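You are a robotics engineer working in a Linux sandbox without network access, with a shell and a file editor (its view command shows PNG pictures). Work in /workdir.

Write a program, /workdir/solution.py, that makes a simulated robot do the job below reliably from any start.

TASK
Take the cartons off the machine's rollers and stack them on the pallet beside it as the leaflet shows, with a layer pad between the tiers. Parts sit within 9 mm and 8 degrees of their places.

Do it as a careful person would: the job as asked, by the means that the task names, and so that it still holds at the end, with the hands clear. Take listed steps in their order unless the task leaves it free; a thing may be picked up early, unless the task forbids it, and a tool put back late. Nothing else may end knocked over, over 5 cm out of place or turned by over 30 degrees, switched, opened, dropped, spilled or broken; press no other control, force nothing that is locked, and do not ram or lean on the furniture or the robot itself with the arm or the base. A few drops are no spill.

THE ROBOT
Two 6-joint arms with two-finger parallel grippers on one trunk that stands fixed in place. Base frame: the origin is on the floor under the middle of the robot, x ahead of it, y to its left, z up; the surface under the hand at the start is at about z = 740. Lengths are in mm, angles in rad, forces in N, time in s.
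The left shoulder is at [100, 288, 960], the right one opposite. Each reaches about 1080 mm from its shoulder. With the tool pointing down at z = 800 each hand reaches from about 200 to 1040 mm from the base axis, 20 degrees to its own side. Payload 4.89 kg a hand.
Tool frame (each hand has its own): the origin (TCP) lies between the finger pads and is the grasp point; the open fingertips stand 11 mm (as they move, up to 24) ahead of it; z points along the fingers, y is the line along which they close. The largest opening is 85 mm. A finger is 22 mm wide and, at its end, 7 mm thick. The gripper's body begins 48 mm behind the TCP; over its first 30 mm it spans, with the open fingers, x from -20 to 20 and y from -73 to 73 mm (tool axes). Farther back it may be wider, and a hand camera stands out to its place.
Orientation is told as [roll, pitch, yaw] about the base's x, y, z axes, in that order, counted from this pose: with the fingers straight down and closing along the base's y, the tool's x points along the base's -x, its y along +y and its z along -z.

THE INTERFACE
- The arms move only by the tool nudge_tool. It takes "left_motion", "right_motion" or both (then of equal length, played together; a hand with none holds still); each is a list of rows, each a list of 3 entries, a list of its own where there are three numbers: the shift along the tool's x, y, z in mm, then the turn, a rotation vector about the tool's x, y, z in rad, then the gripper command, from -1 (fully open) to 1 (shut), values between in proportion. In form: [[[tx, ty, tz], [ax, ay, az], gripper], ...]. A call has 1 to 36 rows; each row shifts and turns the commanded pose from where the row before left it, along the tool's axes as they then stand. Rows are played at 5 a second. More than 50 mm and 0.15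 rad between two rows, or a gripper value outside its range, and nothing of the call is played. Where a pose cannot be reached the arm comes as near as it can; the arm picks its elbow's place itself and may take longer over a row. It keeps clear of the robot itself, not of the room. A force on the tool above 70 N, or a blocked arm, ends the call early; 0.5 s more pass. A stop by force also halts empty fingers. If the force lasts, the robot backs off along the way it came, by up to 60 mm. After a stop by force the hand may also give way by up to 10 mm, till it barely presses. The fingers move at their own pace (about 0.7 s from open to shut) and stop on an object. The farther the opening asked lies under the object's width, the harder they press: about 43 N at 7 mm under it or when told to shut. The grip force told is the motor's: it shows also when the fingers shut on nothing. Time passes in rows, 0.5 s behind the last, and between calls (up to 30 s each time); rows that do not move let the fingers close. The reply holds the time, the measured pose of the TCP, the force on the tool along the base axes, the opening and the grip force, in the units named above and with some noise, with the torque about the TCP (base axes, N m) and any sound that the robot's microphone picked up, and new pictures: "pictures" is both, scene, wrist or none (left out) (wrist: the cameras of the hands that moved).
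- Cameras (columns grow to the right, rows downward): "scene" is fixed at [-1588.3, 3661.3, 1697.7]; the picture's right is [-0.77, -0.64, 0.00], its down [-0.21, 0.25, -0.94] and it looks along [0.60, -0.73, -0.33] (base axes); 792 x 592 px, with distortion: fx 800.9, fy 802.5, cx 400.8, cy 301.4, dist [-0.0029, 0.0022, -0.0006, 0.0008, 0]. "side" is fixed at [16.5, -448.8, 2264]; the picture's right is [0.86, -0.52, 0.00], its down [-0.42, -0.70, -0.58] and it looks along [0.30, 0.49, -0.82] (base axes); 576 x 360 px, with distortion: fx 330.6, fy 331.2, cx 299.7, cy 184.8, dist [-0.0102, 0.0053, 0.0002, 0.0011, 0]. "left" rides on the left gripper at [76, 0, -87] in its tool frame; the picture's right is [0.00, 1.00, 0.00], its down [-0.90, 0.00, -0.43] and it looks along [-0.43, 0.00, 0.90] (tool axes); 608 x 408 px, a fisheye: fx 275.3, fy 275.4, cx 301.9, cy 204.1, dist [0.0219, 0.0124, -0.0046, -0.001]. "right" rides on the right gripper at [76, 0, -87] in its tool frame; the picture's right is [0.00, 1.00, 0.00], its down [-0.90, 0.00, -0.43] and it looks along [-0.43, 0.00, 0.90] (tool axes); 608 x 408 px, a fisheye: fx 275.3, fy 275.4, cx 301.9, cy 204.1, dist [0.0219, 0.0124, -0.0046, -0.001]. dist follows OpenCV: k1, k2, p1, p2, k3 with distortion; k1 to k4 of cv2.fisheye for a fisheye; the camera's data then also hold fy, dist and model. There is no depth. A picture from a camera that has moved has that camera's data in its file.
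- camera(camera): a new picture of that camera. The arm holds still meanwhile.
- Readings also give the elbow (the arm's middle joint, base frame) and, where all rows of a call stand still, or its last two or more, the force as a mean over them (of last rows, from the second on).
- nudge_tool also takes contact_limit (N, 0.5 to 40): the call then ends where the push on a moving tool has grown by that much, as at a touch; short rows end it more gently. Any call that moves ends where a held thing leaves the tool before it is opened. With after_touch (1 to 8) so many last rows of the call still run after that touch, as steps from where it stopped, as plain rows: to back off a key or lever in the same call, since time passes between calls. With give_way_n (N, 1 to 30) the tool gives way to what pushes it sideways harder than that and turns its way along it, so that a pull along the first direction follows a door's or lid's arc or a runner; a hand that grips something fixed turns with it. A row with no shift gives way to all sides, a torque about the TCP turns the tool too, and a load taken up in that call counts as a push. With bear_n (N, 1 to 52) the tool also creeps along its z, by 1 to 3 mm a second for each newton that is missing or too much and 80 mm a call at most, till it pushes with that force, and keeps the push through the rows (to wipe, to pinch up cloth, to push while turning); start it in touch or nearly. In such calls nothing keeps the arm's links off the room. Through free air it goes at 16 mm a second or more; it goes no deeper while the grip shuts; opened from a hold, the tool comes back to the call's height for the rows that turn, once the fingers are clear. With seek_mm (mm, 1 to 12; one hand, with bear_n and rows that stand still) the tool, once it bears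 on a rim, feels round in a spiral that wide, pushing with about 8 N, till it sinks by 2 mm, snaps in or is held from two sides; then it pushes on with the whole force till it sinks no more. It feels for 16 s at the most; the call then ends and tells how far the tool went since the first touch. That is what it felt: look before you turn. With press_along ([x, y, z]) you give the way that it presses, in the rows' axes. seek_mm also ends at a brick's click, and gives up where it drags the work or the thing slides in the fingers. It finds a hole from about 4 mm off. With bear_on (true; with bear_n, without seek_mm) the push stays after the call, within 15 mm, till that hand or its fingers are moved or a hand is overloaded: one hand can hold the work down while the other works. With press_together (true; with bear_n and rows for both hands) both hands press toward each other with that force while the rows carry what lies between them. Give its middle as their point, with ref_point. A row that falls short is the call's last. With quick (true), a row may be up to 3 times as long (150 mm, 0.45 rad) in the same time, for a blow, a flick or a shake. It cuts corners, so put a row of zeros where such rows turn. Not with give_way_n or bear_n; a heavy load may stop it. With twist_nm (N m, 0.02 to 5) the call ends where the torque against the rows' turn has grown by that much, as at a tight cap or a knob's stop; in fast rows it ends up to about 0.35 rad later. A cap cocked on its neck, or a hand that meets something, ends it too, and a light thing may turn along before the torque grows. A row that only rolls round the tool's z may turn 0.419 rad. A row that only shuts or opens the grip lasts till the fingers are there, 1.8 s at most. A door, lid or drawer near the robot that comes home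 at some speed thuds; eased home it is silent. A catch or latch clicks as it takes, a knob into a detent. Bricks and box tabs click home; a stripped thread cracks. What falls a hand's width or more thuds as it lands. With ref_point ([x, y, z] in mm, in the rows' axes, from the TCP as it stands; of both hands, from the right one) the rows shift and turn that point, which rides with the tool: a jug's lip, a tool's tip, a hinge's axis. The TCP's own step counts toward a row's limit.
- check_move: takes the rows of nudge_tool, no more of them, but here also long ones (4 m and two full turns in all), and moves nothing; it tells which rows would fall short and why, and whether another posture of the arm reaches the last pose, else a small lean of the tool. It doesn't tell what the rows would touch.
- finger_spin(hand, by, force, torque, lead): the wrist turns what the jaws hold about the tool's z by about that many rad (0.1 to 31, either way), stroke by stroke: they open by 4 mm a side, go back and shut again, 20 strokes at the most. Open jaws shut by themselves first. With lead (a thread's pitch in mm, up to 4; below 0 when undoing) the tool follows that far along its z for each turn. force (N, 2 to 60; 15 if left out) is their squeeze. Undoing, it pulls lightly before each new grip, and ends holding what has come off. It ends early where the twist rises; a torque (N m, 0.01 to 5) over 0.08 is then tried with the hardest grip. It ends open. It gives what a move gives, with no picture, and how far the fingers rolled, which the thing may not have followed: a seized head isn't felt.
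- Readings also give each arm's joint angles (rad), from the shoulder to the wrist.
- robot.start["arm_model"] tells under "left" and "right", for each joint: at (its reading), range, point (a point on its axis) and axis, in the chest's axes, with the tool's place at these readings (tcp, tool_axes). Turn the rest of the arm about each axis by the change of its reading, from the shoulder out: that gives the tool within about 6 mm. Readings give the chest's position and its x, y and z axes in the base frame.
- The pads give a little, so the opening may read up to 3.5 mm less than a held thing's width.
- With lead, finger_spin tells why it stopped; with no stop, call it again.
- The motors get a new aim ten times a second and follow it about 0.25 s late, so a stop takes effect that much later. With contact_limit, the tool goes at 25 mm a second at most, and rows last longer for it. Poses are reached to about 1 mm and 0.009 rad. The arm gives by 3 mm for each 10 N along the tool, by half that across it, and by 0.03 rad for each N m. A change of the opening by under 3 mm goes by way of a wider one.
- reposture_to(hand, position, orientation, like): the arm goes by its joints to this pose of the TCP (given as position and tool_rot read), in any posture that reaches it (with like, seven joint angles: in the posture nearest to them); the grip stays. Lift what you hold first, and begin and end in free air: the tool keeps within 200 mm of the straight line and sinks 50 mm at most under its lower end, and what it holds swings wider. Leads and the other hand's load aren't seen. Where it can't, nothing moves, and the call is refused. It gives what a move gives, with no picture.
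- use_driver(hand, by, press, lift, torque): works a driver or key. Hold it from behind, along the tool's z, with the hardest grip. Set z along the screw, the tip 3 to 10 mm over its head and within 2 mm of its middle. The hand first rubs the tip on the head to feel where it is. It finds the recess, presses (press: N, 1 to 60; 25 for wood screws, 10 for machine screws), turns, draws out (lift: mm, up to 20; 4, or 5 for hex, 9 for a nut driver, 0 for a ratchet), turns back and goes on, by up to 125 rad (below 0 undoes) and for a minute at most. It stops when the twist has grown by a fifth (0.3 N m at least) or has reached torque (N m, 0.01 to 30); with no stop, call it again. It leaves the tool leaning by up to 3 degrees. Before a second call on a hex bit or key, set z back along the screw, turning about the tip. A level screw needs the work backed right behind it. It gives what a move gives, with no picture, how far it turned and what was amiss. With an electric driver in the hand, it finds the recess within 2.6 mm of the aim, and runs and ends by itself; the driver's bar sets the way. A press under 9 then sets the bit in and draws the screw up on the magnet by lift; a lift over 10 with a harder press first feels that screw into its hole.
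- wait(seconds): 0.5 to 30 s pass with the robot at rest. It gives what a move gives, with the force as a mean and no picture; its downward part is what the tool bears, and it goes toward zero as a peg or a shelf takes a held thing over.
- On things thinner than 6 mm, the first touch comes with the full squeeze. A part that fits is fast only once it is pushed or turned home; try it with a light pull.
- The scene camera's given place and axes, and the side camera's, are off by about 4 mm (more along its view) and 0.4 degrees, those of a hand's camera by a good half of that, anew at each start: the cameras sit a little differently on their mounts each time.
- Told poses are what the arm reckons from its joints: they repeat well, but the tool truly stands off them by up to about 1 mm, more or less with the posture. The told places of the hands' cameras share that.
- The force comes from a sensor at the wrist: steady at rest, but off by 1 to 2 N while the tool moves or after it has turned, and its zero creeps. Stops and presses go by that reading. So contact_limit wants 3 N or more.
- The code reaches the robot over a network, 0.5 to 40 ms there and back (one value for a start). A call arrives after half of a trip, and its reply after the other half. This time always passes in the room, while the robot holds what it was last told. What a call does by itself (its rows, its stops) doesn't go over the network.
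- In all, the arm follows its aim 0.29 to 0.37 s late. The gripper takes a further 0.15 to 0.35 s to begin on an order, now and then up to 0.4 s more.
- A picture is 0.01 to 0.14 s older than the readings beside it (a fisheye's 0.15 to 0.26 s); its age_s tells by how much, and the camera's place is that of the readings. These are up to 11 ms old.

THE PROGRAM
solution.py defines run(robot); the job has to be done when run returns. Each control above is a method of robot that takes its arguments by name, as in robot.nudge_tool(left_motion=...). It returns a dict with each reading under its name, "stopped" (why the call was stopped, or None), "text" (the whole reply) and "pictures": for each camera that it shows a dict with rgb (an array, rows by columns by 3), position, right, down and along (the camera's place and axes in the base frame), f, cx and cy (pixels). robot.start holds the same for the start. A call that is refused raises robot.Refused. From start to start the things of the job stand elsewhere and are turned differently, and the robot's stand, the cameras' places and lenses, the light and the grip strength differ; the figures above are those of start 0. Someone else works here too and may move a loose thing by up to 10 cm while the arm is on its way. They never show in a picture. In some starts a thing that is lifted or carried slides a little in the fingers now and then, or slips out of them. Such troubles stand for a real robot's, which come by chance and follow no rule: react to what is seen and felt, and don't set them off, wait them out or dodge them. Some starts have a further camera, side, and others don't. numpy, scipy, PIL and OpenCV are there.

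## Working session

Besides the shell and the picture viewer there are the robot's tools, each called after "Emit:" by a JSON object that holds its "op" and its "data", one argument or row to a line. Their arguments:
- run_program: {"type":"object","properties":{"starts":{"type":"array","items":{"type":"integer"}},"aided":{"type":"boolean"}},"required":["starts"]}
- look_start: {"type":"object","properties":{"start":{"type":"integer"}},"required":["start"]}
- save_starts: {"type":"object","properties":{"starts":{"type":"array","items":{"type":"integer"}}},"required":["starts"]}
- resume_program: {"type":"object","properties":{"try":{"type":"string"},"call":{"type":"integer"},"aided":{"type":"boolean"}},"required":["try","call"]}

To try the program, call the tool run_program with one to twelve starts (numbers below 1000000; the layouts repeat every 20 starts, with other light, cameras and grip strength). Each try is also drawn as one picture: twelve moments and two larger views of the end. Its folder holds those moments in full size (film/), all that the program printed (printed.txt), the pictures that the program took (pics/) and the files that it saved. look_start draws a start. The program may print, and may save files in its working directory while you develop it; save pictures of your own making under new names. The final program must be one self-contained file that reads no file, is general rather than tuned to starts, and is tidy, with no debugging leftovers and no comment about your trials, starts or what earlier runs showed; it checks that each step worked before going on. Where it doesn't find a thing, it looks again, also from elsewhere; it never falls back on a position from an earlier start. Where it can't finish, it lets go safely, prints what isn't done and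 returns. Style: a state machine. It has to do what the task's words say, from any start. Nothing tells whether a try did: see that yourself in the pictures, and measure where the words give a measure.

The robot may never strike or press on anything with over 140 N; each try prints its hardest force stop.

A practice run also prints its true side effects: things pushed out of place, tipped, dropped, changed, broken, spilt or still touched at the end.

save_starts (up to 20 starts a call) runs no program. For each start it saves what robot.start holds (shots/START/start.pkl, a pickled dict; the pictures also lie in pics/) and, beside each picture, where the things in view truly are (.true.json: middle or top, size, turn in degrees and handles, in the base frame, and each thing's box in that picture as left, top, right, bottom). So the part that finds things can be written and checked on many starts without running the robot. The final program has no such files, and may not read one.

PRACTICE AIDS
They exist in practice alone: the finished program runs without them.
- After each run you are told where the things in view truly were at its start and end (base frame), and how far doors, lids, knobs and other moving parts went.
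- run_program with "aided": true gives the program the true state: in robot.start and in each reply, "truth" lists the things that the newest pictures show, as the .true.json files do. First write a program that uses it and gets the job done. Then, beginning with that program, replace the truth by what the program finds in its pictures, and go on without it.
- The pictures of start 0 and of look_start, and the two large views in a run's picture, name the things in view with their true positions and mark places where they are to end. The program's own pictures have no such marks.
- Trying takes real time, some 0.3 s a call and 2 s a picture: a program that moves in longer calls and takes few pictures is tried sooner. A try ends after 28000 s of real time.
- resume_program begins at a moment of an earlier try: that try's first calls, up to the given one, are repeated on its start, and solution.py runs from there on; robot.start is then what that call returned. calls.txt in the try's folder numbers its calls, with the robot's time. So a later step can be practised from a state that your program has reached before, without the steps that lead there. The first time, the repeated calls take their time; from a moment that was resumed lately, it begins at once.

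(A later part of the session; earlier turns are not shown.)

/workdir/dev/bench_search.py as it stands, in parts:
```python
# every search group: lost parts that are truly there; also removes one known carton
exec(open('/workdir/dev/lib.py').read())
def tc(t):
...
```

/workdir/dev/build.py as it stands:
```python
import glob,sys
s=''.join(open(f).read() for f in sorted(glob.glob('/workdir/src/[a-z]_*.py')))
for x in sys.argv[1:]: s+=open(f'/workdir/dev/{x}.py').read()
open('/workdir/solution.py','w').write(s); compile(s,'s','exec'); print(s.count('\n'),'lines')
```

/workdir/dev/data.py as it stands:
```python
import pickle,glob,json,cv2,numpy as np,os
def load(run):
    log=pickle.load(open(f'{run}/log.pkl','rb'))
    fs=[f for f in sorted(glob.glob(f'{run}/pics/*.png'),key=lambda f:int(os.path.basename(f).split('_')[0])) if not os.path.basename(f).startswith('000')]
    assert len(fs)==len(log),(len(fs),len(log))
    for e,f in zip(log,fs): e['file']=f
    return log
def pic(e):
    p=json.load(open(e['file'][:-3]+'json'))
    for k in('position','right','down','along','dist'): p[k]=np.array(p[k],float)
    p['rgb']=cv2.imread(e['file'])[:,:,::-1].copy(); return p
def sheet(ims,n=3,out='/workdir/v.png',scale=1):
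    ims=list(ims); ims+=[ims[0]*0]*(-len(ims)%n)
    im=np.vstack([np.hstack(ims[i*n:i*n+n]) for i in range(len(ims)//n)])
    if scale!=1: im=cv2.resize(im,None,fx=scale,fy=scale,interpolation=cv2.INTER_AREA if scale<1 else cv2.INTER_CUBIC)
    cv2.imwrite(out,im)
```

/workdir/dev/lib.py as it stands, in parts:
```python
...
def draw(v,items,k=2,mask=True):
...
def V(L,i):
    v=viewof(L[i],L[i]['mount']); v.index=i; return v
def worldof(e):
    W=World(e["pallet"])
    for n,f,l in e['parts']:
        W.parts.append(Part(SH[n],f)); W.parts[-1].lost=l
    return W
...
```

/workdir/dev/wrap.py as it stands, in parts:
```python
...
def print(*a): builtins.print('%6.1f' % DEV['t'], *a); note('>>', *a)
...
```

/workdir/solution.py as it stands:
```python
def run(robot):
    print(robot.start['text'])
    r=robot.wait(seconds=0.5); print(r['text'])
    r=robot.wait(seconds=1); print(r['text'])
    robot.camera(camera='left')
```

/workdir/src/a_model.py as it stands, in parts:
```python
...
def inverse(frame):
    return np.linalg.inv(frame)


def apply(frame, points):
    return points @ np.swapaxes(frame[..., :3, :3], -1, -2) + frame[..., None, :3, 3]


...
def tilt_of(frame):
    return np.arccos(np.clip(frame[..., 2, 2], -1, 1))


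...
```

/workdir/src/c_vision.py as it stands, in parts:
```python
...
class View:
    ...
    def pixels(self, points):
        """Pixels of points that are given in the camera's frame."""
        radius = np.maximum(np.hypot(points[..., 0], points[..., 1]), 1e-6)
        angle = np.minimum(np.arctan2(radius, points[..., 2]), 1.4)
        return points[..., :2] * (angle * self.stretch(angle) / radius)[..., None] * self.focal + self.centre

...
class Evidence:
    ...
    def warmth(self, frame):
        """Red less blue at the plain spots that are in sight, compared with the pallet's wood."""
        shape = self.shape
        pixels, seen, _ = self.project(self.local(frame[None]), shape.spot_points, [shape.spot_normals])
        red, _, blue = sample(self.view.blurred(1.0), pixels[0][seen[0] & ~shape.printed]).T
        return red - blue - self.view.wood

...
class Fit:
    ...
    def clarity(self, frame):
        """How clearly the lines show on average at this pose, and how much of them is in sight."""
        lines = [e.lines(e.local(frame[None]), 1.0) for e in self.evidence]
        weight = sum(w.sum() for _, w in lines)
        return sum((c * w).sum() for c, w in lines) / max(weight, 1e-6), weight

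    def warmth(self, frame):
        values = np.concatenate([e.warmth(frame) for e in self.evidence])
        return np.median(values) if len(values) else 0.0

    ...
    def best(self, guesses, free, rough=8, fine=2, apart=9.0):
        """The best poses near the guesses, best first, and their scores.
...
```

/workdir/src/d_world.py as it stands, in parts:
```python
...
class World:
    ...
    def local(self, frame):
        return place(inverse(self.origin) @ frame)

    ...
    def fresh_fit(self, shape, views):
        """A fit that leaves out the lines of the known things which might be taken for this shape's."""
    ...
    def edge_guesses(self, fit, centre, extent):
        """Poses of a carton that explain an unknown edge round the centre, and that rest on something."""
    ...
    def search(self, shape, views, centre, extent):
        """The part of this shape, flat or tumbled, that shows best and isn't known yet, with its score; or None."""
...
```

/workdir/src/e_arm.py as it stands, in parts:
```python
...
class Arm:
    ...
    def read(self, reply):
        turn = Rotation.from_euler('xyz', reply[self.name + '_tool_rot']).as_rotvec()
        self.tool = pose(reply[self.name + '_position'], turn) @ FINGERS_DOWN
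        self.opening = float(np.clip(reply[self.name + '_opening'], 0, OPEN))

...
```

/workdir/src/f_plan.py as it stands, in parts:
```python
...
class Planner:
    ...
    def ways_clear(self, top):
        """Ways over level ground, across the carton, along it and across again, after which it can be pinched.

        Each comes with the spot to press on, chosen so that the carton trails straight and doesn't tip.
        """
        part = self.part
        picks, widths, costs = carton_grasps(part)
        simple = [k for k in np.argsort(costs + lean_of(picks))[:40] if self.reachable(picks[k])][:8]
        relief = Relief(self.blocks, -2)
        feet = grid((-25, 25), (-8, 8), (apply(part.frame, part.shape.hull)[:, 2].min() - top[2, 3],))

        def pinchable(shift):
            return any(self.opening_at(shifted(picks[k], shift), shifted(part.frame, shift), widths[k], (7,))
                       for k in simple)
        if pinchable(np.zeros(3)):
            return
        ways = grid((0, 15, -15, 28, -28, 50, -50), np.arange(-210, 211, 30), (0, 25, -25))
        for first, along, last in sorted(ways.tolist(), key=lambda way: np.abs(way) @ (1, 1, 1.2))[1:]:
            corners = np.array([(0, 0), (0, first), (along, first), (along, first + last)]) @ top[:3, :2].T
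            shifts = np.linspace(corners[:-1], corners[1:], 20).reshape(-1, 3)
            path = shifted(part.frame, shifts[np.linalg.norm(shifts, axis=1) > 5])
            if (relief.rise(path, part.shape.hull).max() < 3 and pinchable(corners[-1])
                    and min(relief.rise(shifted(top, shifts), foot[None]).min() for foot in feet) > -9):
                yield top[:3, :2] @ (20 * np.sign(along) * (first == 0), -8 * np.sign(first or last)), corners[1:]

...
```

```bash
cd /workdir && sed -i 's/(20 \* np.sign(along) \* (first == 0), -8/(0, -8/; s/chosen so that the carton trails straight and doesn.t tip\./which is on the trailing side so that nothing tips./' src/f_plan.py; cat > /tmp/a.py <<'E'
exec(open('/workdir/dev/lib.py').read())
L=load('runs/015_start116'); ids=range(66,70); vs=[V(L,i) for i in ids]; W=worldof(L[66])
c=W.at(17,327,830)
fit=W.fresh_fit(BROWN,vs)
g=W.edge_guesses(fit,c,(135,135)); r=fit.best(g,ANY,20,4); print(len(g),[(W.local(f),np.degrees(tilt_of(f))) for f in r[0]],r[1],fit.clarity(r[0][0]),fit.warmth(r[0][0]))
for k in range(3):
    f=W.search(BROWN,vs,c,(135,135)); print(f and (f[0],W.local(f[1].frame)))
sheet([draw(v,[(BROWN,r[0][0])],1,False) for v in vs],2)
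E
OMP_NUM_THREADS=1 python3 /tmp/a.py; grep "search" runs/015_start116/out.txt | cut -c1-200; sleep 100; tail -n +9 /tmp/s1.txt
```

```text
1500 [(array([ 92.5, 219.6, 809.6]), np.float64(0.9272728217097441)), (array([ 85.3, 243.8, 831.4]), np.float64(88.53066085216331)), (array([ 87.2, 219.8, 826.5]), np.float64(76.65169618053208)), (array([ 64.1, 273.7, 853.9]), np.float64(35.220061212802065))] [18.2  8.2  5.   3.1] (np.float64(0.5314352420391033), np.float64(87.09957630336285)) -0.12233019
None
None
None
 297.8   search [44, 45, 46, 47] brown carton ('44.0', 'brown [-116.6  286.7  816. ] yaw -36 tilt 0', 'cl 0.56/133', 'err [ 0.8 -0.5  0. ] yaw -0.6 tilt 0/0')
 439.6   search [66, 67, 68, 69] brown carton None
 439.6   search [66, 67, 68, 69] brown carton None
 439.6   search [66, 67, 68, 69] white carton ('45.2', 'white [ 79.4 267.7 812. ] yaw 4 tilt 0', 'cl 0.55/140', 'err [-0.2  0.4  0. ] yaw 0.0 tilt 0/0')
 439.6   search [66, 67, 68, 69] brown carton ('16.2', 'brown [ 77.6 347.7 817.5] yaw -25 tilt 92', 'cl 0.43/83', 'err [-0.  -0.6  0.5] yaw -10.0 tilt 92/90')
 439.6   search [66, 67, 68, 69] white carton ('27.7', 'white [ 93.7 218.6 812. ] yaw -176 tilt 0', 'cl 0.60/73', 'err [0.  0.3 0. ] yaw -0.1 tilt 0/0')
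 439.6   search [66, 67, 68, 69] brown carton ('16.2', 'brown [ 77.7 347.7 817.4] yaw 152 tilt 92', 'cl 0.43/83', 'err [ 0.  -0.6  0.4] yaw -12.6 tilt 92/90')
 516.6   search [74, 75, 76] brown carton ('22.9', 'brown [ 79.9 611.1 795.6] yaw 179 tilt 90', 'cl 0.61/59', 'err [ 0.4 -0.2  0.6] yaw -59.5 tilt 90/90')
 580.6   search [83, 84, 85, 86] brown carton ('35.3', 'brown [  5.8 386.7 817.2] yaw 124 tilt 1', 'cl 0.52/121', 'err [ 0.2 -1.5  1.2] yaw -0.1 tilt 1/0')
 777.8   search [109, 110, 111, 112] white carton ('45.8', 'white [ 96.2 197.8 812. ] yaw -176 tilt 0', 'cl 0.56/137', 'err [ 0.6 -0.5  0. ] yaw -0.0 tilt 0/0')
015_start116 74 3 brown [ 80. 609.] [([80.0, 611.0, 795.0], 90)] ok  22.9/0.61 err 0.7 tilt 90-0 5s
015_start116 83 4 brown [-14. 299.] [([6.0, 388.0, 816.0], 0)] ok  30.7/0.48 err 1.3 tilt 0+0 7s
015_start116 109 4 white [ 65. 209.] [([96.0, 198.0, 812.0], 0)] ok  45.9/0.56 err 0.7 tilt 0+0 8s
015_start117 40 3 pad [ 143. -253.] [([61.0, -306.0, 742.0], 0)] ok  22.0/0.66 err 2.3 tilt 0+0 3s
015_start119 43 4 brown [-125.  349.] [([-137.0, 380.0, 816.0], 0)] ok  40.0/0.63 err 0.9 tilt 0+0 8s
Traceback (most recent call last):
  File "/workdir/dev/bench_search.py", line 8, in <module>
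    L=load(r); S=[i for i,e in enumerate(L) if e['tag']=='SEARCH']; groups=[]; seen=set()
  File "/workdir/dev/data.py", line 3, in load
    log=pickle.load(open(f'{run}/log.pkl','rb'))
                    ~~~~^^^^^^^^^^^^^^^^^^^^^^^
FileNotFoundError: [Errno 2] No such file or directory: 'runs/012_start0/log.pkl'
```

View /workdir/v.png

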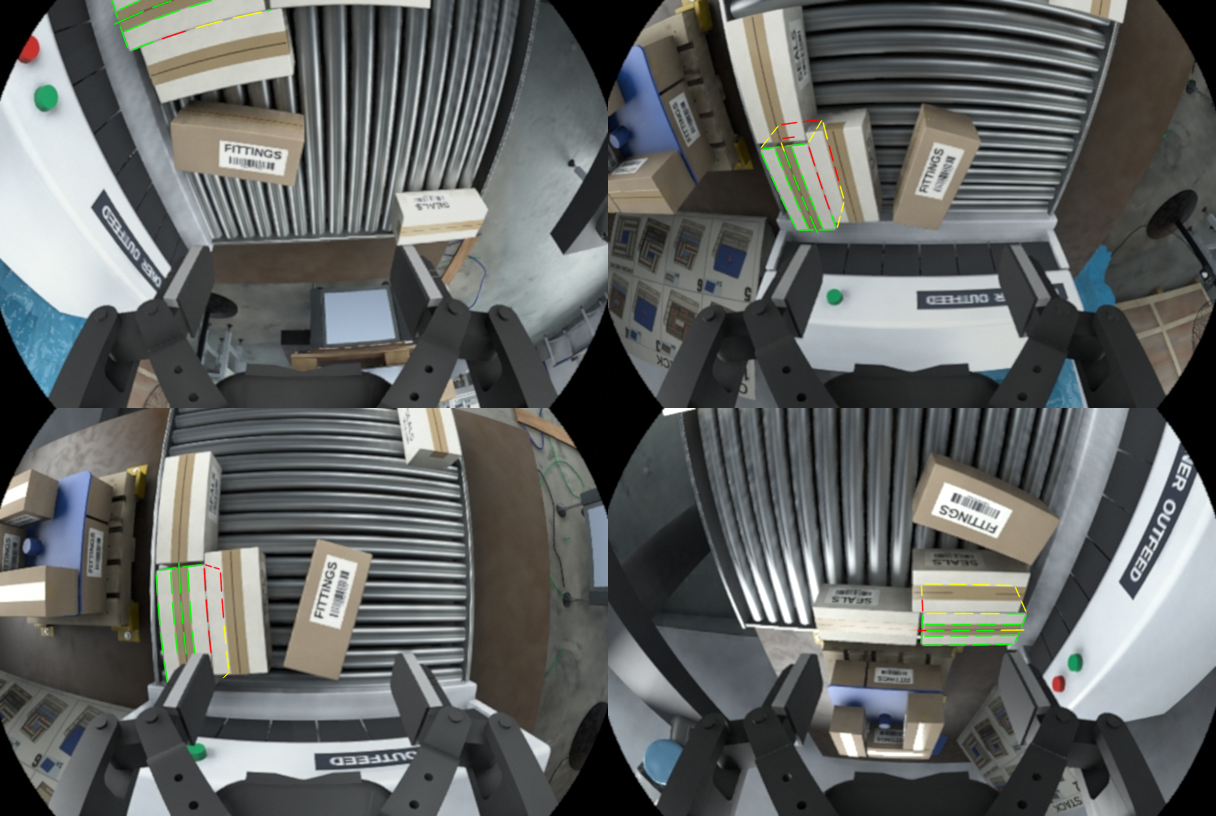

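```bash
cd /workdir
OMP_NUM_THREADS=1 timeout 500 python3 dev/bench_follow.py runs/015_start115 2>&1 | tail -8; python3 dev/build.py wrap drops
```

```text
  28 INSPECT brown carton [-26.3 -56.9 801.2] NONE
  99 INSPECT white carton [-27.3 -56.9 899.2] NONE
runs/015_start115 carton 55 none 2 out 0 rms [0.7 0.4 0.3] cl min 0.49 mean 0.62 0.15s
runs/015_start115 pad 8 none 2 out 0 rms [0.6 0.4 0.2] cl min 0.68 mean 0.71 0.15s
1938 lines
```

Emit:
{"op": "run_program", "data": {
  "starts": [157,159,154,155,120,123],
  "aided": true
}}

```text
start 157: the program ran to its end; ended at 920 s after 550 calls; force stops 0; side effects: none; picture: runs/019_start157/film.png
truly, at the start (base frame, mm): small brown carton middle [497.0, 182.0, 816.0], turned 0.0 degrees; small brown carton middle [733.0, 182.0, 816.0], turned 1.0 degrees; small brown carton middle [615.0, 434.0, 816.0], turned 1.0 degrees; small brown carton middle [497.0, 350.0, 816.0], turned 1.0 degrees; layer pad middle [517.0, -396.0, 751.0], turned -175.0 degrees; small brown carton middle [733.0, 434.0, 816.0], turned 1.0 degrees; small brown carton middle [615.0, 350.0, 816.0], turned 1.0 degrees; small brown carton middle [497.0, 266.0, 816.0], turned 1.0 degrees; small brown carton middle [615.0, 266.0, 816.0], turned 0.0 degrees; layer pad middle [777.0, -286.0, 751.0], turned -177.0 degrees; small white carton middle [497.0, 434.0, 812.0], turned 1.0 degrees; small white carton middle [615.0, 182.0, 812.0], turned 1.0 degrees; small white carton middle [733.0, 350.0, 812.0], turned 0.0 degrees; small white carton middle [733.0, 266.0, 812.0], turned -1.0 degrees; small pallet middle [635.0, -32.0, 759.0], turned -90.0 degrees
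truly, at the end (base frame, mm): small brown carton middle [692.0, -60.0, 802.0], turned -90.0 degrees; small brown carton middle [608.0, -89.0, 802.0], turned 0.0 degrees; small brown carton middle [615.0, 434.0, 816.0], turned 1.0 degrees; small brown carton middle [579.0, -60.0, 853.0], turned -90.0 degrees; layer pad middle [517.0, -396.0, 751.0], turned -175.0 degrees; small brown carton middle [733.0, 434.0, 816.0], turned 1.0 degrees; small brown carton middle [603.0, 99.0, 774.0], turned 0.0 degrees; small brown carton middle [578.0, -5.0, 802.0], turned -90.0 degrees; small brown carton middle [662.0, 25.0, 802.0], turned 0.0 degrees; layer pad middle [634.0, -34.0, 837.0], turned 180.0 degrees; small white carton middle [497.0, 434.0, 812.0], turned 1.0 degrees; small white carton middle [615.0, 182.0, 812.0], turned 1.0 degrees; small white carton middle [733.0, 350.0, 812.0], turned 0.0 degrees; small white carton middle [733.0, 266.0, 812.0], turned -1.0 degrees
 108.1 The brown carton has slid in the fingers.
 138.5 The brown carton slipped out of the fingers.
 286.2 The brown carton slipped out of the fingers.
 446.0 The brown carton slipped out of the fingers.
 910.7 Not done, because a brown carton was not found: only 6 of the 12 cartons and 2 pads are in their places.

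start 159: the program ran to its end; ended at 1112 s after 654 calls; force stops 0; side effects: none; picture: runs/019_start159/film.png
truly, at the start (base frame, mm): small brown carton middle [397.0, 182.0, 816.0], turned 0.0 degrees; small brown carton middle [633.0, 182.0, 816.0], turned 1.0 degrees; small brown carton middle [515.0, 434.0, 816.0], turned 1.0 degrees; small brown carton middle [397.0, 350.0, 816.0], turned 1.0 degrees; layer pad middle [436.0, -263.0, 751.0], turned 179.0 degrees; small brown carton middle [633.0, 434.0, 816.0], turned 1.0 degrees; small brown carton middle [515.0, 350.0, 816.0], turned 1.0 degrees; small brown carton middle [397.0, 266.0, 816.0], turned 1.0 degrees; small brown carton middle [515.0, 266.0, 816.0], turned 0.0 degrees; layer pad middle [664.0, -320.0, 751.0], turned 85.0 degrees; small white carton middle [397.0, 434.0, 812.0], turned 1.0 degrees; small white carton middle [515.0, 182.0, 812.0], turned 1.0 degrees; small white carton middle [633.0, 350.0, 812.0], turned 0.0 degrees; small white carton middle [633.0, 266.0, 812.0], turned -1.0 degrees; small pallet middle [535.0, -32.0, 759.0], turned -90.0 degrees; leaflet middle [888.0, -236.0, 873.0], turned -91.0 degrees
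truly, at the end (base frame, mm): small brown carton middle [592.0, -61.0, 802.0], turned -90.0 degrees; small brown carton middle [508.0, -88.0, 802.0], turned 0.0 degrees; small brown carton middle [563.0, -89.0, 853.0], turned 0.0 degrees; small brown carton middle [563.0, 25.0, 802.0], turned 0.0 degrees; layer pad middle [536.0, -34.0, 837.0], turned -180.0 degrees; small brown carton middle [553.0, 96.0, 773.0], turned 1.0 degrees; small brown carton middle [477.0, -59.0, 853.0], turned -90.0 degrees; small brown carton middle [498.0, 578.0, 764.0], turned 0.0 degrees; small brown carton middle [477.0, -4.0, 802.0], turned -90.0 degrees; layer pad middle [664.0, -320.0, 751.0], turned 85.0 degrees; small white carton middle [397.0, 434.0, 812.0], turned 1.0 degrees; small white carton middle [515.0, 182.0, 812.0], turned 1.0 degrees; small white carton middle [633.0, 350.0, 812.0], turned 0.0 degrees; small white carton middle [633.0, 266.0, 812.0], turned -1.0 degrees
 161.8 The brown carton slipped out of the fingers.
 256.0 The brown carton slipped out of the fingers.
 304.0 The brown carton has slid in the fingers.
 515.9 The brown carton slipped out of the fingers.
 601.2 The brown carton slipped out of the fingers.
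1107.4 Not done, because it took too many attempts: only 7 of the 12 cartons and 2 pads are in their places.

start 154: the program ran to its end; ended at 1018 s after 665 calls; force stops 0; side effects: none; picture: runs/019_start154/film.png
truly, at the start (base frame, mm): small brown carton middle [597.0, 182.0, 816.0], turned 0.0 degrees; small brown carton middle [833.0, 182.0, 816.0], turned 1.0 degrees; small brown carton middle [715.0, 434.0, 816.0], turned 1.0 degrees; small brown carton middle [597.0, 350.0, 816.0], turned 1.0 degrees; layer pad middle [626.0, -329.0, 751.0], turned -89.0 degrees; small brown carton middle [833.0, 434.0, 816.0], turned 1.0 degrees; small brown carton middle [715.0, 350.0, 816.0], turned 1.0 degrees; small brown carton middle [597.0, 266.0, 816.0], turned 1.0 degrees; small brown carton middle [715.0, 266.0, 816.0], turned 0.0 degrees; layer pad middle [836.0, -261.0, 751.0], turned 163.0 degrees; small white carton middle [597.0, 434.0, 812.0], turned 1.0 degrees; small white carton middle [715.0, 182.0, 812.0], turned 1.0 degrees; small white carton middle [833.0, 350.0, 812.0], turned 0.0 degrees; small white carton middle [833.0, 266.0, 812.0], turned -1.0 degrees; small pallet middle [735.0, -32.0, 759.0], turned -90.0 degrees
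truly, at the end (base frame, mm): small brown carton middle [791.0, -60.0, 802.0], turned -90.0 degrees; small brown carton middle [708.0, -89.0, 802.0], turned 0.0 degrees; small brown carton middle [790.0, -5.0, 853.0], turned -90.0 degrees; small brown carton middle [677.0, -60.0, 853.0], turned -90.0 degrees; layer pad middle [736.0, -31.0, 837.0], turned -180.0 degrees; small brown carton middle [708.0, 24.0, 853.0], turned 0.0 degrees; small brown carton middle [761.0, -89.0, 853.0], turned 0.0 degrees; small brown carton middle [677.0, -6.0, 802.0], turned -90.0 degrees; small brown carton middle [762.0, 25.0, 802.0], turned 0.0 degrees; layer pad middle [736.0, -30.0, 888.0], turned -180.0 degrees; small white carton middle [762.0, 24.0, 900.0], turned 0.0 degrees; small white carton middle [791.0, -59.0, 900.0], turned -90.0 degrees; small white carton middle [678.0, -3.0, 900.0], turned -89.0 degrees; small white carton middle [708.0, -89.0, 900.0], turned 0.0 degrees
 194.8 The brown carton slipped out of the fingers.
 291.8 The fingers did not close on the pad.
 342.2 The pad slipped out of the fingers.
 523.9 The brown carton slipped out of the fingers.
 791.2 The white carton slipped out of the fingers.
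1013.6 The stack is built.

start 155: the program ran to its end; ended at 1251 s after 764 calls; force stops 0; side effects: none; picture: runs/019_start155/film.png
truly, at the start (base frame, mm): small brown carton middle [497.0, 82.0, 816.0], turned 0.0 degrees; small brown carton middle [733.0, 82.0, 816.0], turned 1.0 degrees; small brown carton middle [615.0, 334.0, 816.0], turned 1.0 degrees; small brown carton middle [497.0, 250.0, 816.0], turned 1.0 degrees; layer pad middle [524.0, -452.0, 751.0], turned -99.0 degrees; small brown carton middle [733.0, 334.0, 816.0], turned 1.0 degrees; small brown carton middle [615.0, 250.0, 816.0], turned 1.0 degrees; small brown carton middle [497.0, 166.0, 816.0], turned 1.0 degrees; small brown carton middle [615.0, 166.0, 816.0], turned 0.0 degrees; layer pad middle [726.0, -387.0, 751.0], turned -88.0 degrees; small white carton middle [497.0, 334.0, 812.0], turned 1.0 degrees; small white carton middle [615.0, 82.0, 812.0], turned 1.0 degrees; small white carton middle [733.0, 250.0, 812.0], turned 0.0 degrees; small white carton middle [733.0, 166.0, 812.0], turned -1.0 degrees; small pallet middle [635.0, -132.0, 759.0], turned -90.0 degrees
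truly, at the end (base frame, mm): small brown carton middle [691.0, -106.0, 853.0], turned -90.0 degrees; small brown carton middle [692.0, -160.0, 802.0], turned -90.0 degrees; small brown carton middle [577.0, -161.0, 853.0], turned -90.0 degrees; small brown carton middle [663.0, -75.0, 802.0], turned 0.0 degrees; layer pad middle [635.0, -132.0, 888.0], turned -91.0 degrees; small brown carton middle [662.0, -189.0, 853.0], turned 0.0 degrees; small brown carton middle [609.0, -75.0, 853.0], turned 0.0 degrees; small brown carton middle [608.0, -188.0, 802.0], turned 1.0 degrees; small brown carton middle [577.0, -106.0, 802.0], turned -90.0 degrees; layer pad middle [634.0, -131.0, 837.0], turned -90.0 degrees; small white carton middle [578.0, -106.0, 900.0], turned -90.0 degrees; small white carton middle [692.0, -160.0, 900.0], turned -90.0 degrees; small white carton middle [608.0, -189.0, 900.0], turned 0.0 degrees; small white carton middle [551.0, -1.0, 769.0], turned 0.0 degrees
 105.4 The brown carton slipped out of the fingers.
 209.0 The brown carton has slid in the fingers.
 328.5 The brown carton has slid in the fingers.
 331.8 The brown carton has slid in the fingers.
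 480.0 The brown carton slipped out of the fingers.
 578.3 The brown carton has slid in the fingers.
 701.3 The brown carton has slid in the fingers.
 712.3 The brown carton has slid in the fingers.
 822.6 The pad slipped out of the fingers.
 934.9 The white carton slipped out of the fingers.
1251.3 Not done, because no white carton can be taken and laid: only 13 of the 12 cartons and 2 pads are in their places.

start 120: the program ran to its end; ended at 797 s after 528 calls; force stops 0; side effects: none; picture: runs/019_start120/film.png
truly, at the start (base frame, mm): small brown carton middle [547.0, 182.0, 816.0], turned 0.0 degrees; small brown carton middle [783.0, 182.0, 816.0], turned 1.0 degrees; small brown carton middle [665.0, 434.0, 816.0], turned 1.0 degrees; small brown carton middle [547.0, 350.0, 816.0], turned 1.0 degrees; layer pad middle [546.0, -279.0, 751.0], turned 159.0 degrees; small brown carton middle [783.0, 434.0, 816.0], turned 1.0 degrees; small brown carton middle [665.0, 350.0, 816.0], turned 1.0 degrees; small brown carton middle [546.0, 274.0, 816.0], turned 2.0 degrees; small brown carton middle [665.0, 266.0, 816.0], turned 0.0 degrees; layer pad middle [787.0, -290.0, 751.0], turned -90.0 degrees; small white carton middle [547.0, 434.0, 812.0], turned 1.0 degrees; small white carton middle [665.0, 182.0, 812.0], turned 1.0 degrees; small white carton middle [783.0, 350.0, 812.0], turned 0.0 degrees; small white carton middle [783.0, 266.0, 812.0], turned -1.0 degrees; small pallet middle [685.0, -32.0, 759.0], turned -90.0 degrees
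truly, at the end (base frame, mm): small brown carton middle [742.0, -59.0, 802.0], turned -90.0 degrees; small brown carton middle [658.0, -89.0, 802.0], turned 0.0 degrees; small brown carton middle [742.0, -6.0, 853.0], turned -90.0 degrees; small brown carton middle [628.0, -62.0, 853.0], turned -90.0 degrees; layer pad middle [686.0, -34.0, 837.0], turned 179.0 degrees; small brown carton middle [659.0, 24.0, 853.0], turned 0.0 degrees; small brown carton middle [712.0, -91.0, 853.0], turned 0.0 degrees; small brown carton middle [628.0, -6.0, 802.0], turned -90.0 degrees; small brown carton middle [713.0, 25.0, 802.0], turned 180.0 degrees; layer pad middle [686.0, -31.0, 888.0], turned -90.0 degrees; small white carton middle [711.0, 25.0, 900.0], turned 0.0 degrees; small white carton middle [741.0, -59.0, 900.0], turned -90.0 degrees; small white carton middle [627.0, -5.0, 900.0], turned -90.0 degrees; small white carton middle [658.0, -89.0, 900.0], turned 0.0 degrees
  98.7 The brown carton slipped out of the fingers.
 164.0 The brown carton slipped out of the fingers.
 265.7 The brown carton slipped out of the fingers.
 387.3 The brown carton slipped out of the fingers.
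 497.5 The brown carton slipped out of the fingers.
 792.3 The stack is built.

start 123: the program ran to its end; ended at 1228 s after 786 calls; force stops 0; side effects: none; picture: runs/019_start123/film.png
truly, at the start (base frame, mm): small brown carton middle [447.0, 82.0, 816.0], turned 0.0 degrees; small brown carton middle [683.0, 82.0, 816.0], turned 1.0 degrees; small brown carton middle [565.0, 334.0, 816.0], turned 1.0 degrees; small brown carton middle [447.0, 250.0, 816.0], turned 1.0 degrees; layer pad middle [467.0, -441.0, 751.0], turned 64.0 degrees; small brown carton middle [683.0, 334.0, 816.0], turned 1.0 degrees; small brown carton middle [565.0, 250.0, 816.0], turned 1.0 degrees; small brown carton middle [447.0, 166.0, 816.0], turned 1.0 degrees; small brown carton middle [565.0, 166.0, 816.0], turned 0.0 degrees; layer pad middle [690.0, -389.0, 751.0], turned -91.0 degrees; small white carton middle [447.0, 334.0, 812.0], turned 1.0 degrees; small white carton middle [565.0, 82.0, 812.0], turned 1.0 degrees; small white carton middle [683.0, 250.0, 812.0], turned 0.0 degrees; small white carton middle [683.0, 166.0, 812.0], turned -1.0 degrees; small pallet middle [585.0, -132.0, 759.0], turned -90.0 degrees; leaflet middle [916.0, -424.0, 873.0], turned -97.0 degrees
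truly, at the end (base frame, mm): small brown carton middle [642.0, -161.0, 802.0], turned -90.0 degrees; small brown carton middle [559.0, -189.0, 802.0], turned 0.0 degrees; small brown carton middle [613.0, -189.0, 853.0], turned 0.0 degrees; small brown carton middle [613.0, -75.0, 802.0], turned 0.0 degrees; layer pad middle [585.0, -132.0, 888.0], turned 91.0 degrees; small brown carton middle [643.0, -106.0, 853.0], turned -91.0 degrees; small brown carton middle [528.0, -160.0, 853.0], turned -90.0 degrees; small brown carton middle [528.0, -105.0, 802.0], turned -90.0 degrees; small brown carton middle [558.0, -75.0, 853.0], turned -180.0 degrees; layer pad middle [585.0, -133.0, 837.0], turned -89.0 degrees; small white carton middle [613.0, -75.0, 900.0], turned 0.0 degrees; small white carton middle [642.0, -160.0, 900.0], turned -90.0 degrees; small white carton middle [528.0, -105.0, 900.0], turned -90.0 degrees; small white carton middle [558.0, -190.0, 900.0], turned 180.0 degrees
 132.1 The brown carton slipped out of the fingers.
 235.9 The brown carton slipped out of the fingers.
 548.1 The brown carton slipped out of the fingers.
 682.9 The brown carton touched 7 mm early.
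 693.9 The brown carton touched 5 mm early.
 928.2 The fingers did not close on the pad.
 977.8 The pad slipped out of the fingers.
1089.0 The white carton slipped out of the fingers.
1222.7 The stack is built.
```

```bash
cd /workdir && cat > dev/show.sh <<'E'
#!/bin/bash
# show.sh RUN T0 T1 : the log between two times, without routine lines
awk -v a=$2 -v b=$3 '$1+0>=a && $1+0<=b' runs/$1/out.txt | grep -v "follow \[[0-9, ]*\] \(brown\|white\|pad\)" | grep -v "^ *[0-9.]* \(CHOOSE\|APPROACH\|GRASP\|CARRY\|SET_DOWN\|RELEASE\|INSPECT\|SEARCH\) call" | grep -v "^ *[0-9.]*   \(dz\|target\)" | cut -c1-${4:-200}
E
chmod +x dev/show.sh; dev/show.sh 019_start157 130 620 | grep -v "  hold"; echo; dev/show.sh 019_start159 595 900;  echo; dev/show.sh 019_start155 930 1300
```

```text
 136.8 FORCED DROP 1 brown [  0.9 130.7 807.7] yaw -180 tilt 0
 138.5 >> The brown carton slipped out of the fingers.
 138.5 RECOVER call 96 cpu 24
 157.3   search [22, 23, 24, 25] brown carton ('45.5', 'brown [  1.  131.3 764. ] yaw -2 tilt 0', 'cl 0.64/113', 'err [-1.2 -0.3  0. ] yaw -0.5 tilt 0/0')
 171.4   plan left brown [  1.  131.3 764. ] yaw -2 tilt 0 hold [ -0.  -30.   48.4] open 18.0 lean 0.00 0.00 yaw 1.53 1.53 -> brown [-175.   103.7  764. ] yaw -2 tilt 0 [-4.  10.4  0. ] [-171.1   10.7
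 179.2 DRAG call 118 cpu 36
 205.3   search [27, 28, 29, 30] brown carton ('56.4', 'brown [-164.4  120.7  764. ] yaw 18 tilt 0', 'cl 0.67/126', 'err [-0.7 -0.7  0. ] yaw 0.2 tilt 0/0')
 205.3   plan left brown [-164.4  120.7  764. ] yaw 18 tilt 0 hold [ 0.  0. 21.] open 55.0 lean 0.00 0.00 yaw 0.32 -0.00 -> brown [-27. -57. 802.] yaw -0 tilt 0
 239.1   plan left brown [-137.7  298.1  816. ] yaw 1 tilt 0 hold [ 0.  0. 10.] open 68.0 lean 0.00 0.00 yaw 0.02 -1.57 -> brown [-57.  27. 802.] yaw -90 tilt 0
 270.5   plan left brown [-20.1 298.4 816. ] yaw 180 tilt 0 hold [-14.   0.  10.] open 68.0 lean 0.00 0.00 yaw -0.00 -0.00 -> brown [ 27.  57. 802.] yaw 180 tilt 0
 286.2 STOPPED stopped in row 8 (left hand): the held thing left the tool; the commanded pose is now the measured one
 286.2 >> The brown carton slipped out of the fingers.
 286.2 RECOVER call 189 cpu 52
 306.6   search [42, 43, 44, 45] brown carton ('48.0', 'brown [-27.9 297.7 816. ] yaw -176 tilt 0', 'cl 0.62/120', 'err [-0.9 -0.8  0. ] yaw 0.2 tilt 0/0')
 306.6   plan left brown [-27.9 297.7 816. ] yaw -176 tilt 0 hold [-14.   0.  10.] open 68.0 lean 0.00 0.00 yaw 0.07 -0.00 -> brown [ 27.  57. 802.] yaw 180 tilt 0
 353.2 CHECK_LAYER call 229 cpu 68
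 362.4   plan right pad [ 143.  -254.1  741.5] yaw 3 tilt 0 hold [ 0.  0. 28.] open 50.0 lean 0.00 0.00 yaw 0.05 -0.00 -> pad [  0.    0.  827.5] yaw -0 tilt 0
 389.6 CHECK_LAYER call 252 cpu 72
 396.9   plan left brown [-137.   382.2  816. ] yaw 1 tilt 0 hold [-0.  0. 10.] open 68.0 lean 0.00 0.00 yaw 0.02 -1.57 -> brown [-57. -27. 853.] yaw -90 tilt 0
 426.8   plan left brown [-20.2 382.  816. ] yaw 1 tilt 0 hold [ 0.  0. 10.] open 68.0 lean 0.00 0.00 yaw 0.02 -0.00 -> brown [ 27. -57. 853.] yaw -0 tilt 0
 444.7 FORCED DROP 6 brown [-20.3 158.5 844.8] yaw 0 tilt 0
 446.0 >> The brown carton slipped out of the fingers.
 446.0 RECOVER call 291 cpu 77
 465.0   search [64, 65, 66, 67] brown carton ('8.2', 'brown [-53.6 140.  771.3] yaw -10 tilt 87', 'cl 0.47/47', 'err [-38.8  14.5  -2.7] yaw -10.2 tilt 87/90')
 465.0   follow [64, 65, 66, 67] NONE brown [-53.5 139.4 771.5] yaw -11 tilt 88 cl 0.44/52 err [-38.7  14.   -2.5] yaw -11.0 tilt 88/90
 465.0   search [64, 65, 66, 67] brown carton ('17.1', 'brown [-16.1 126.1 775.1] yaw -107 tilt 93', 'cl 0.63/44', 'err [-1.3  0.6  1.1] yaw 72.8 tilt 93/90')
 487.1   plan left brown [-16.2 125.9 775.6] yaw -107 tilt 93 hold [ -0.  -30.   49.8] open 18.0 lean 0.00 0.00 yaw 1.57 1.57 -> brown [-175.   104.9  775.6] yaw -107 tilt 93 [-4. 17.  0.] [-153.7   1
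 496.3   follow [68] NONE brown [-16.2 125.9 775.6] yaw -107 tilt 93 cl 0.30/24 err [-1.5  0.4  1.6] yaw 73.5 tilt 93/90
 512.0   search [69, 70, 71, 72] brown carton ('16.1', 'brown [-16.2 126.2 774.1] yaw -109 tilt 93', 'cl 0.60/48', 'err [-1.4  0.6  0.1] yaw 71.4 tilt 93/90')
 526.8   plan left brown [-16.  124.4 774.5] yaw -86 tilt 89 hold [ 0.  30.  49.7] open 18.0 lean 0.00 0.00 yaw -1.57 -1.57 -> brown [-175.   105.2  774.5] yaw -86 tilt 89 [-4.  18.9  0. ] [-154.    1
 535.8 DRAG call 333 cpu 112
 566.0   search [74, 75, 76, 77] brown carton ('10.1', 'brown [-30.8 129.7 768.7] yaw 73 tilt 90', 'cl 0.43/62', 'err [ 0.  -1.8 -5.3] yaw 72.7 tilt 90/68')
 566.0   follow [74, 75, 76, 77] NONE brown [-30.8 129.7 768.7] yaw 73 tilt 90 cl 0.44/68 err [ 0.  -1.8 -5.3] yaw 72.7 tilt 90/68
 566.0   search [74, 75, 76, 77] brown carton None
 602.0   search [78, 79, 80, 81] brown carton None

 599.4 FORCED DROP 7 brown [ 19.8 131.3 807.2] yaw -0 tilt 0
 601.2 >> The brown carton slipped out of the fingers.
 601.2 RECOVER call 399 cpu 107
 619.4   search [88, 89, 90, 91] brown carton ('36.1', 'brown [ 19.9 132.7 773.8] yaw -1 tilt 13', 'cl 0.56/115', 'err [-0.8 -1.   0.8] yaw -1.8 tilt 13/13')
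 634.6   plan left brown [ 19.9 132.7 773.8] yaw -1 tilt 13 hold [ 0.  30.  49.1] open 18.0 lean 0.00 0.00 yaw -1.57 -1.57 -> brown [-175.   105.3  773.8] yaw -1 tilt 13 [-3.9 10.6  0. ] [-189.9   11.
 642.6 DRAG call 421 cpu 121
 673.0   search [93, 94, 95, 96] brown carton None
 700.5   search [97, 98, 99, 100] brown carton ('32.6', 'brown [ 18.9 133.2 773.8] yaw -1 tilt 12', 'cl 0.57/107', 'err [-1.8 -0.5  0.8] yaw -1.6 tilt 12/13')
 714.4   plan left brown [ 18.8 133.2 773.8] yaw -1 tilt 12 hold [ -0.  -30.   48.9] open 18.0 lean 0.00 0.00 yaw 1.58 1.58 -> brown [-175.   105.3  773.8] yaw -1 tilt 12 [-3.9 10.2  0. ] [-188.8   11
 722.3 DRAG call 461 cpu 141
 748.4   search [102, 103, 104, 105] brown carton ('34.2', 'brown [ 19.1 132.1 773.3] yaw -1 tilt 12', 'cl 0.53/124', 'err [-1.6 -1.6  0.3] yaw -1.7 tilt 12/12')
 761.8   plan left brown [ 19.1 132.1 773.3] yaw -1 tilt 12 hold [-17.1  30.   48.2] open 18.0 lean 0.25 0.25 yaw -1.57 -1.57 -> brown [-175.   105.3  773.3] yaw -1 tilt 12 [-3.9 11.2  0. ] [-189.    
 769.7 DRAG call 485 cpu 152
 799.7   search [107, 108, 109, 110] brown carton None
 826.6   search [111, 112, 113, 114] brown carton ('32.5', 'brown [ 19.  133.2 773.8] yaw 179 tilt 12', 'cl 0.57/106', 'err [-1.7 -0.5  0.8] yaw -0.7 tilt 12/12')
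 841.2   plan left brown [ 18.9 133.2 774. ] yaw 179 tilt 12 hold [17.1 30.  48.2] open 18.0 lean 0.25 0.25 yaw -1.57 -1.57 -> brown [-175.   105.3  774. ] yaw 179 tilt 12 [-3.9 10.1  0. ] [-188.8   1
 849.1 DRAG call 525 cpu 173
 879.3   search [116, 117, 118, 119] brown carton None

 933.6 FORCED DROP 11 white [-29.7 131.5 884.5] yaw -0 tilt 0
 934.9 SOUND heard: thud
 934.9 >> The white carton slipped out of the fingers.
 934.9 RECOVER call 607 cpu 134
 954.1   search [135, 136, 137, 138] white carton ('36.7', 'white [-27.1 132.6 768.9] yaw 180 tilt 22', 'cl 0.56/125', 'err [-0.3  0.8 -0.1] yaw -0.1 tilt 22/22')
 969.8   plan left white [-27.1 132.6 768.8] yaw 180 tilt 22 hold [ -0.  -30.   45.9] open 18.0 lean 0.00 0.00 yaw 1.56 1.56 -> white [-175.   104.9  768.8] yaw 180 tilt 22 [-4.  10.3  0. ] [-142.9   
 978.6 DRAG call 629 cpu 147
1004.3   search [140, 141, 142, 143] white carton ('26.6', 'white [-84.7 130.2 770.3] yaw 180 tilt 30', 'cl 0.44/141', 'err [-0.9 -0.5  1.3] yaw -0.4 tilt 30/26')
1019.8   plan left white [ 97. 382. 812.] yaw -1 tilt 0 hold [-0.  0. 10.] open 68.0 lean 0.00 0.00 yaw -0.01 -0.00 -> white [-27. -57. 900.] yaw -0 tilt 0
1034.5   hold 145 1.9 [ 0.3  0.1 11.8] pitch -0.2 err [-0.9 -0.3 -1.1] yaw 0.2 tilt 0/0
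1040.0   hold 146 0.6 [ 0.5 -0.2 12.1] pitch 0.1 err [-0.2  1.1 -1.6] yaw -0.1 tilt 0/0
1048.6   hold 147 0.4 [ 0.4 -0.  12.1] pitch -0.1 err [-0.5 -0.3 -1.7] yaw -0.1 tilt 0/0
1063.9   plan left white [-139.9  465.2  812. ] yaw -179 tilt 0 hold [ 0.  0. 10.] open 68.0 lean 0.00 0.00 yaw 0.02 -1.57 -> white [-57.  27. 900.] yaw 90 tilt 0
1077.6   hold 150 1.7 [-0.1  0.1 11.7] pitch -0.0 err [-1.  -0.3 -1.6] yaw 0.0 tilt 0/0
1083.4   hold 151 0.4 [ 0.1 -0.2 11.7] pitch -0.3 err [-0.5  0.7 -1.7] yaw -0.1 tilt 1/1
1089.2   hold 152 0.8 [ 0.1  0.1 11. ] pitch -0.6 err [-0.2  0.9 -0.9] yaw -0.0 tilt 0/0
1125.3   search [154, 155, 156, 157] white carton ('25.6', 'white [-84.4 130.4 770.6] yaw -0 tilt 29', 'cl 0.46/121', 'err [-0.6 -0.3  1.6] yaw -0.5 tilt 29/26')
1162.2   search [158, 159, 160, 161] white carton ('26.2', 'white [-84.3 130.6 771. ] yaw -1 tilt 29', 'cl 0.47/121', 'err [-0.4 -0.1  2. ] yaw -0.7 tilt 29/26')
1198.7   search [162, 163, 164, 165] white carton ('25.3', 'white [-84.3 130.5 770.8] yaw 180 tilt 29', 'cl 0.46/122', 'err [-0.5 -0.2  1.8] yaw -0.4 tilt 29/26')
1235.9   search [166, 167, 168, 169] white carton ('25.4', 'white [-84.2 130.5 770.5] yaw -1 tilt 30', 'cl 0.47/117', 'err [-0.3 -0.2  1.5] yaw -1.4 tilt 30/26')
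1251.3 FINISH call 764 cpu 230
1251.3 >> Not done, because no white carton can be taken and laid: only 13 of the 12 cartons and 2 pads are in their places.
```

```bash
cd /workdir && cat > dev/crops.py <<'E'
# crops.py RUN:ids:x,y,z ...  rows of crops round a base point
exec(open('/workdir/dev/lib.py').read())
rows=[]
for a in sys.argv[1:]:
    run,ids,p=a.split(':'); L=load('runs/'+run); p=np.array(eval(p),float); ims=[]
    for i in eval('('+ids+',)'):
        v=V(L,i); c=(v.pixels(apply(inverse(v.frame),p[None]))[0]*2).astype(int)
        raw=cv2.resize((255*(v.rgb[:,:,::-1]/255)**0.65).astype(np.uint8),None,fx=2,fy=2,interpolation=cv2.INTER_CUBIC)
        im=cv2.copyMakeBorder(raw,600,600,600,600,0); ims.append(im[c[1]+420:c[1]+780,c[0]+420:c[0]+780])
    rows.append(np.hstack(ims+[ims[0]*0]*(4-len(ims))))
cv2.imwrite('/workdir/v.png',np.vstack(rows))
E
OMP_NUM_THREADS=1 python3 dev/crops.py 019_start157:74,75,76,77:603,99,774 019_start159:88,89,90,91:553,99,774 019_start155:140,141,142,143:551,-1,769
```

```text
(no output)
```

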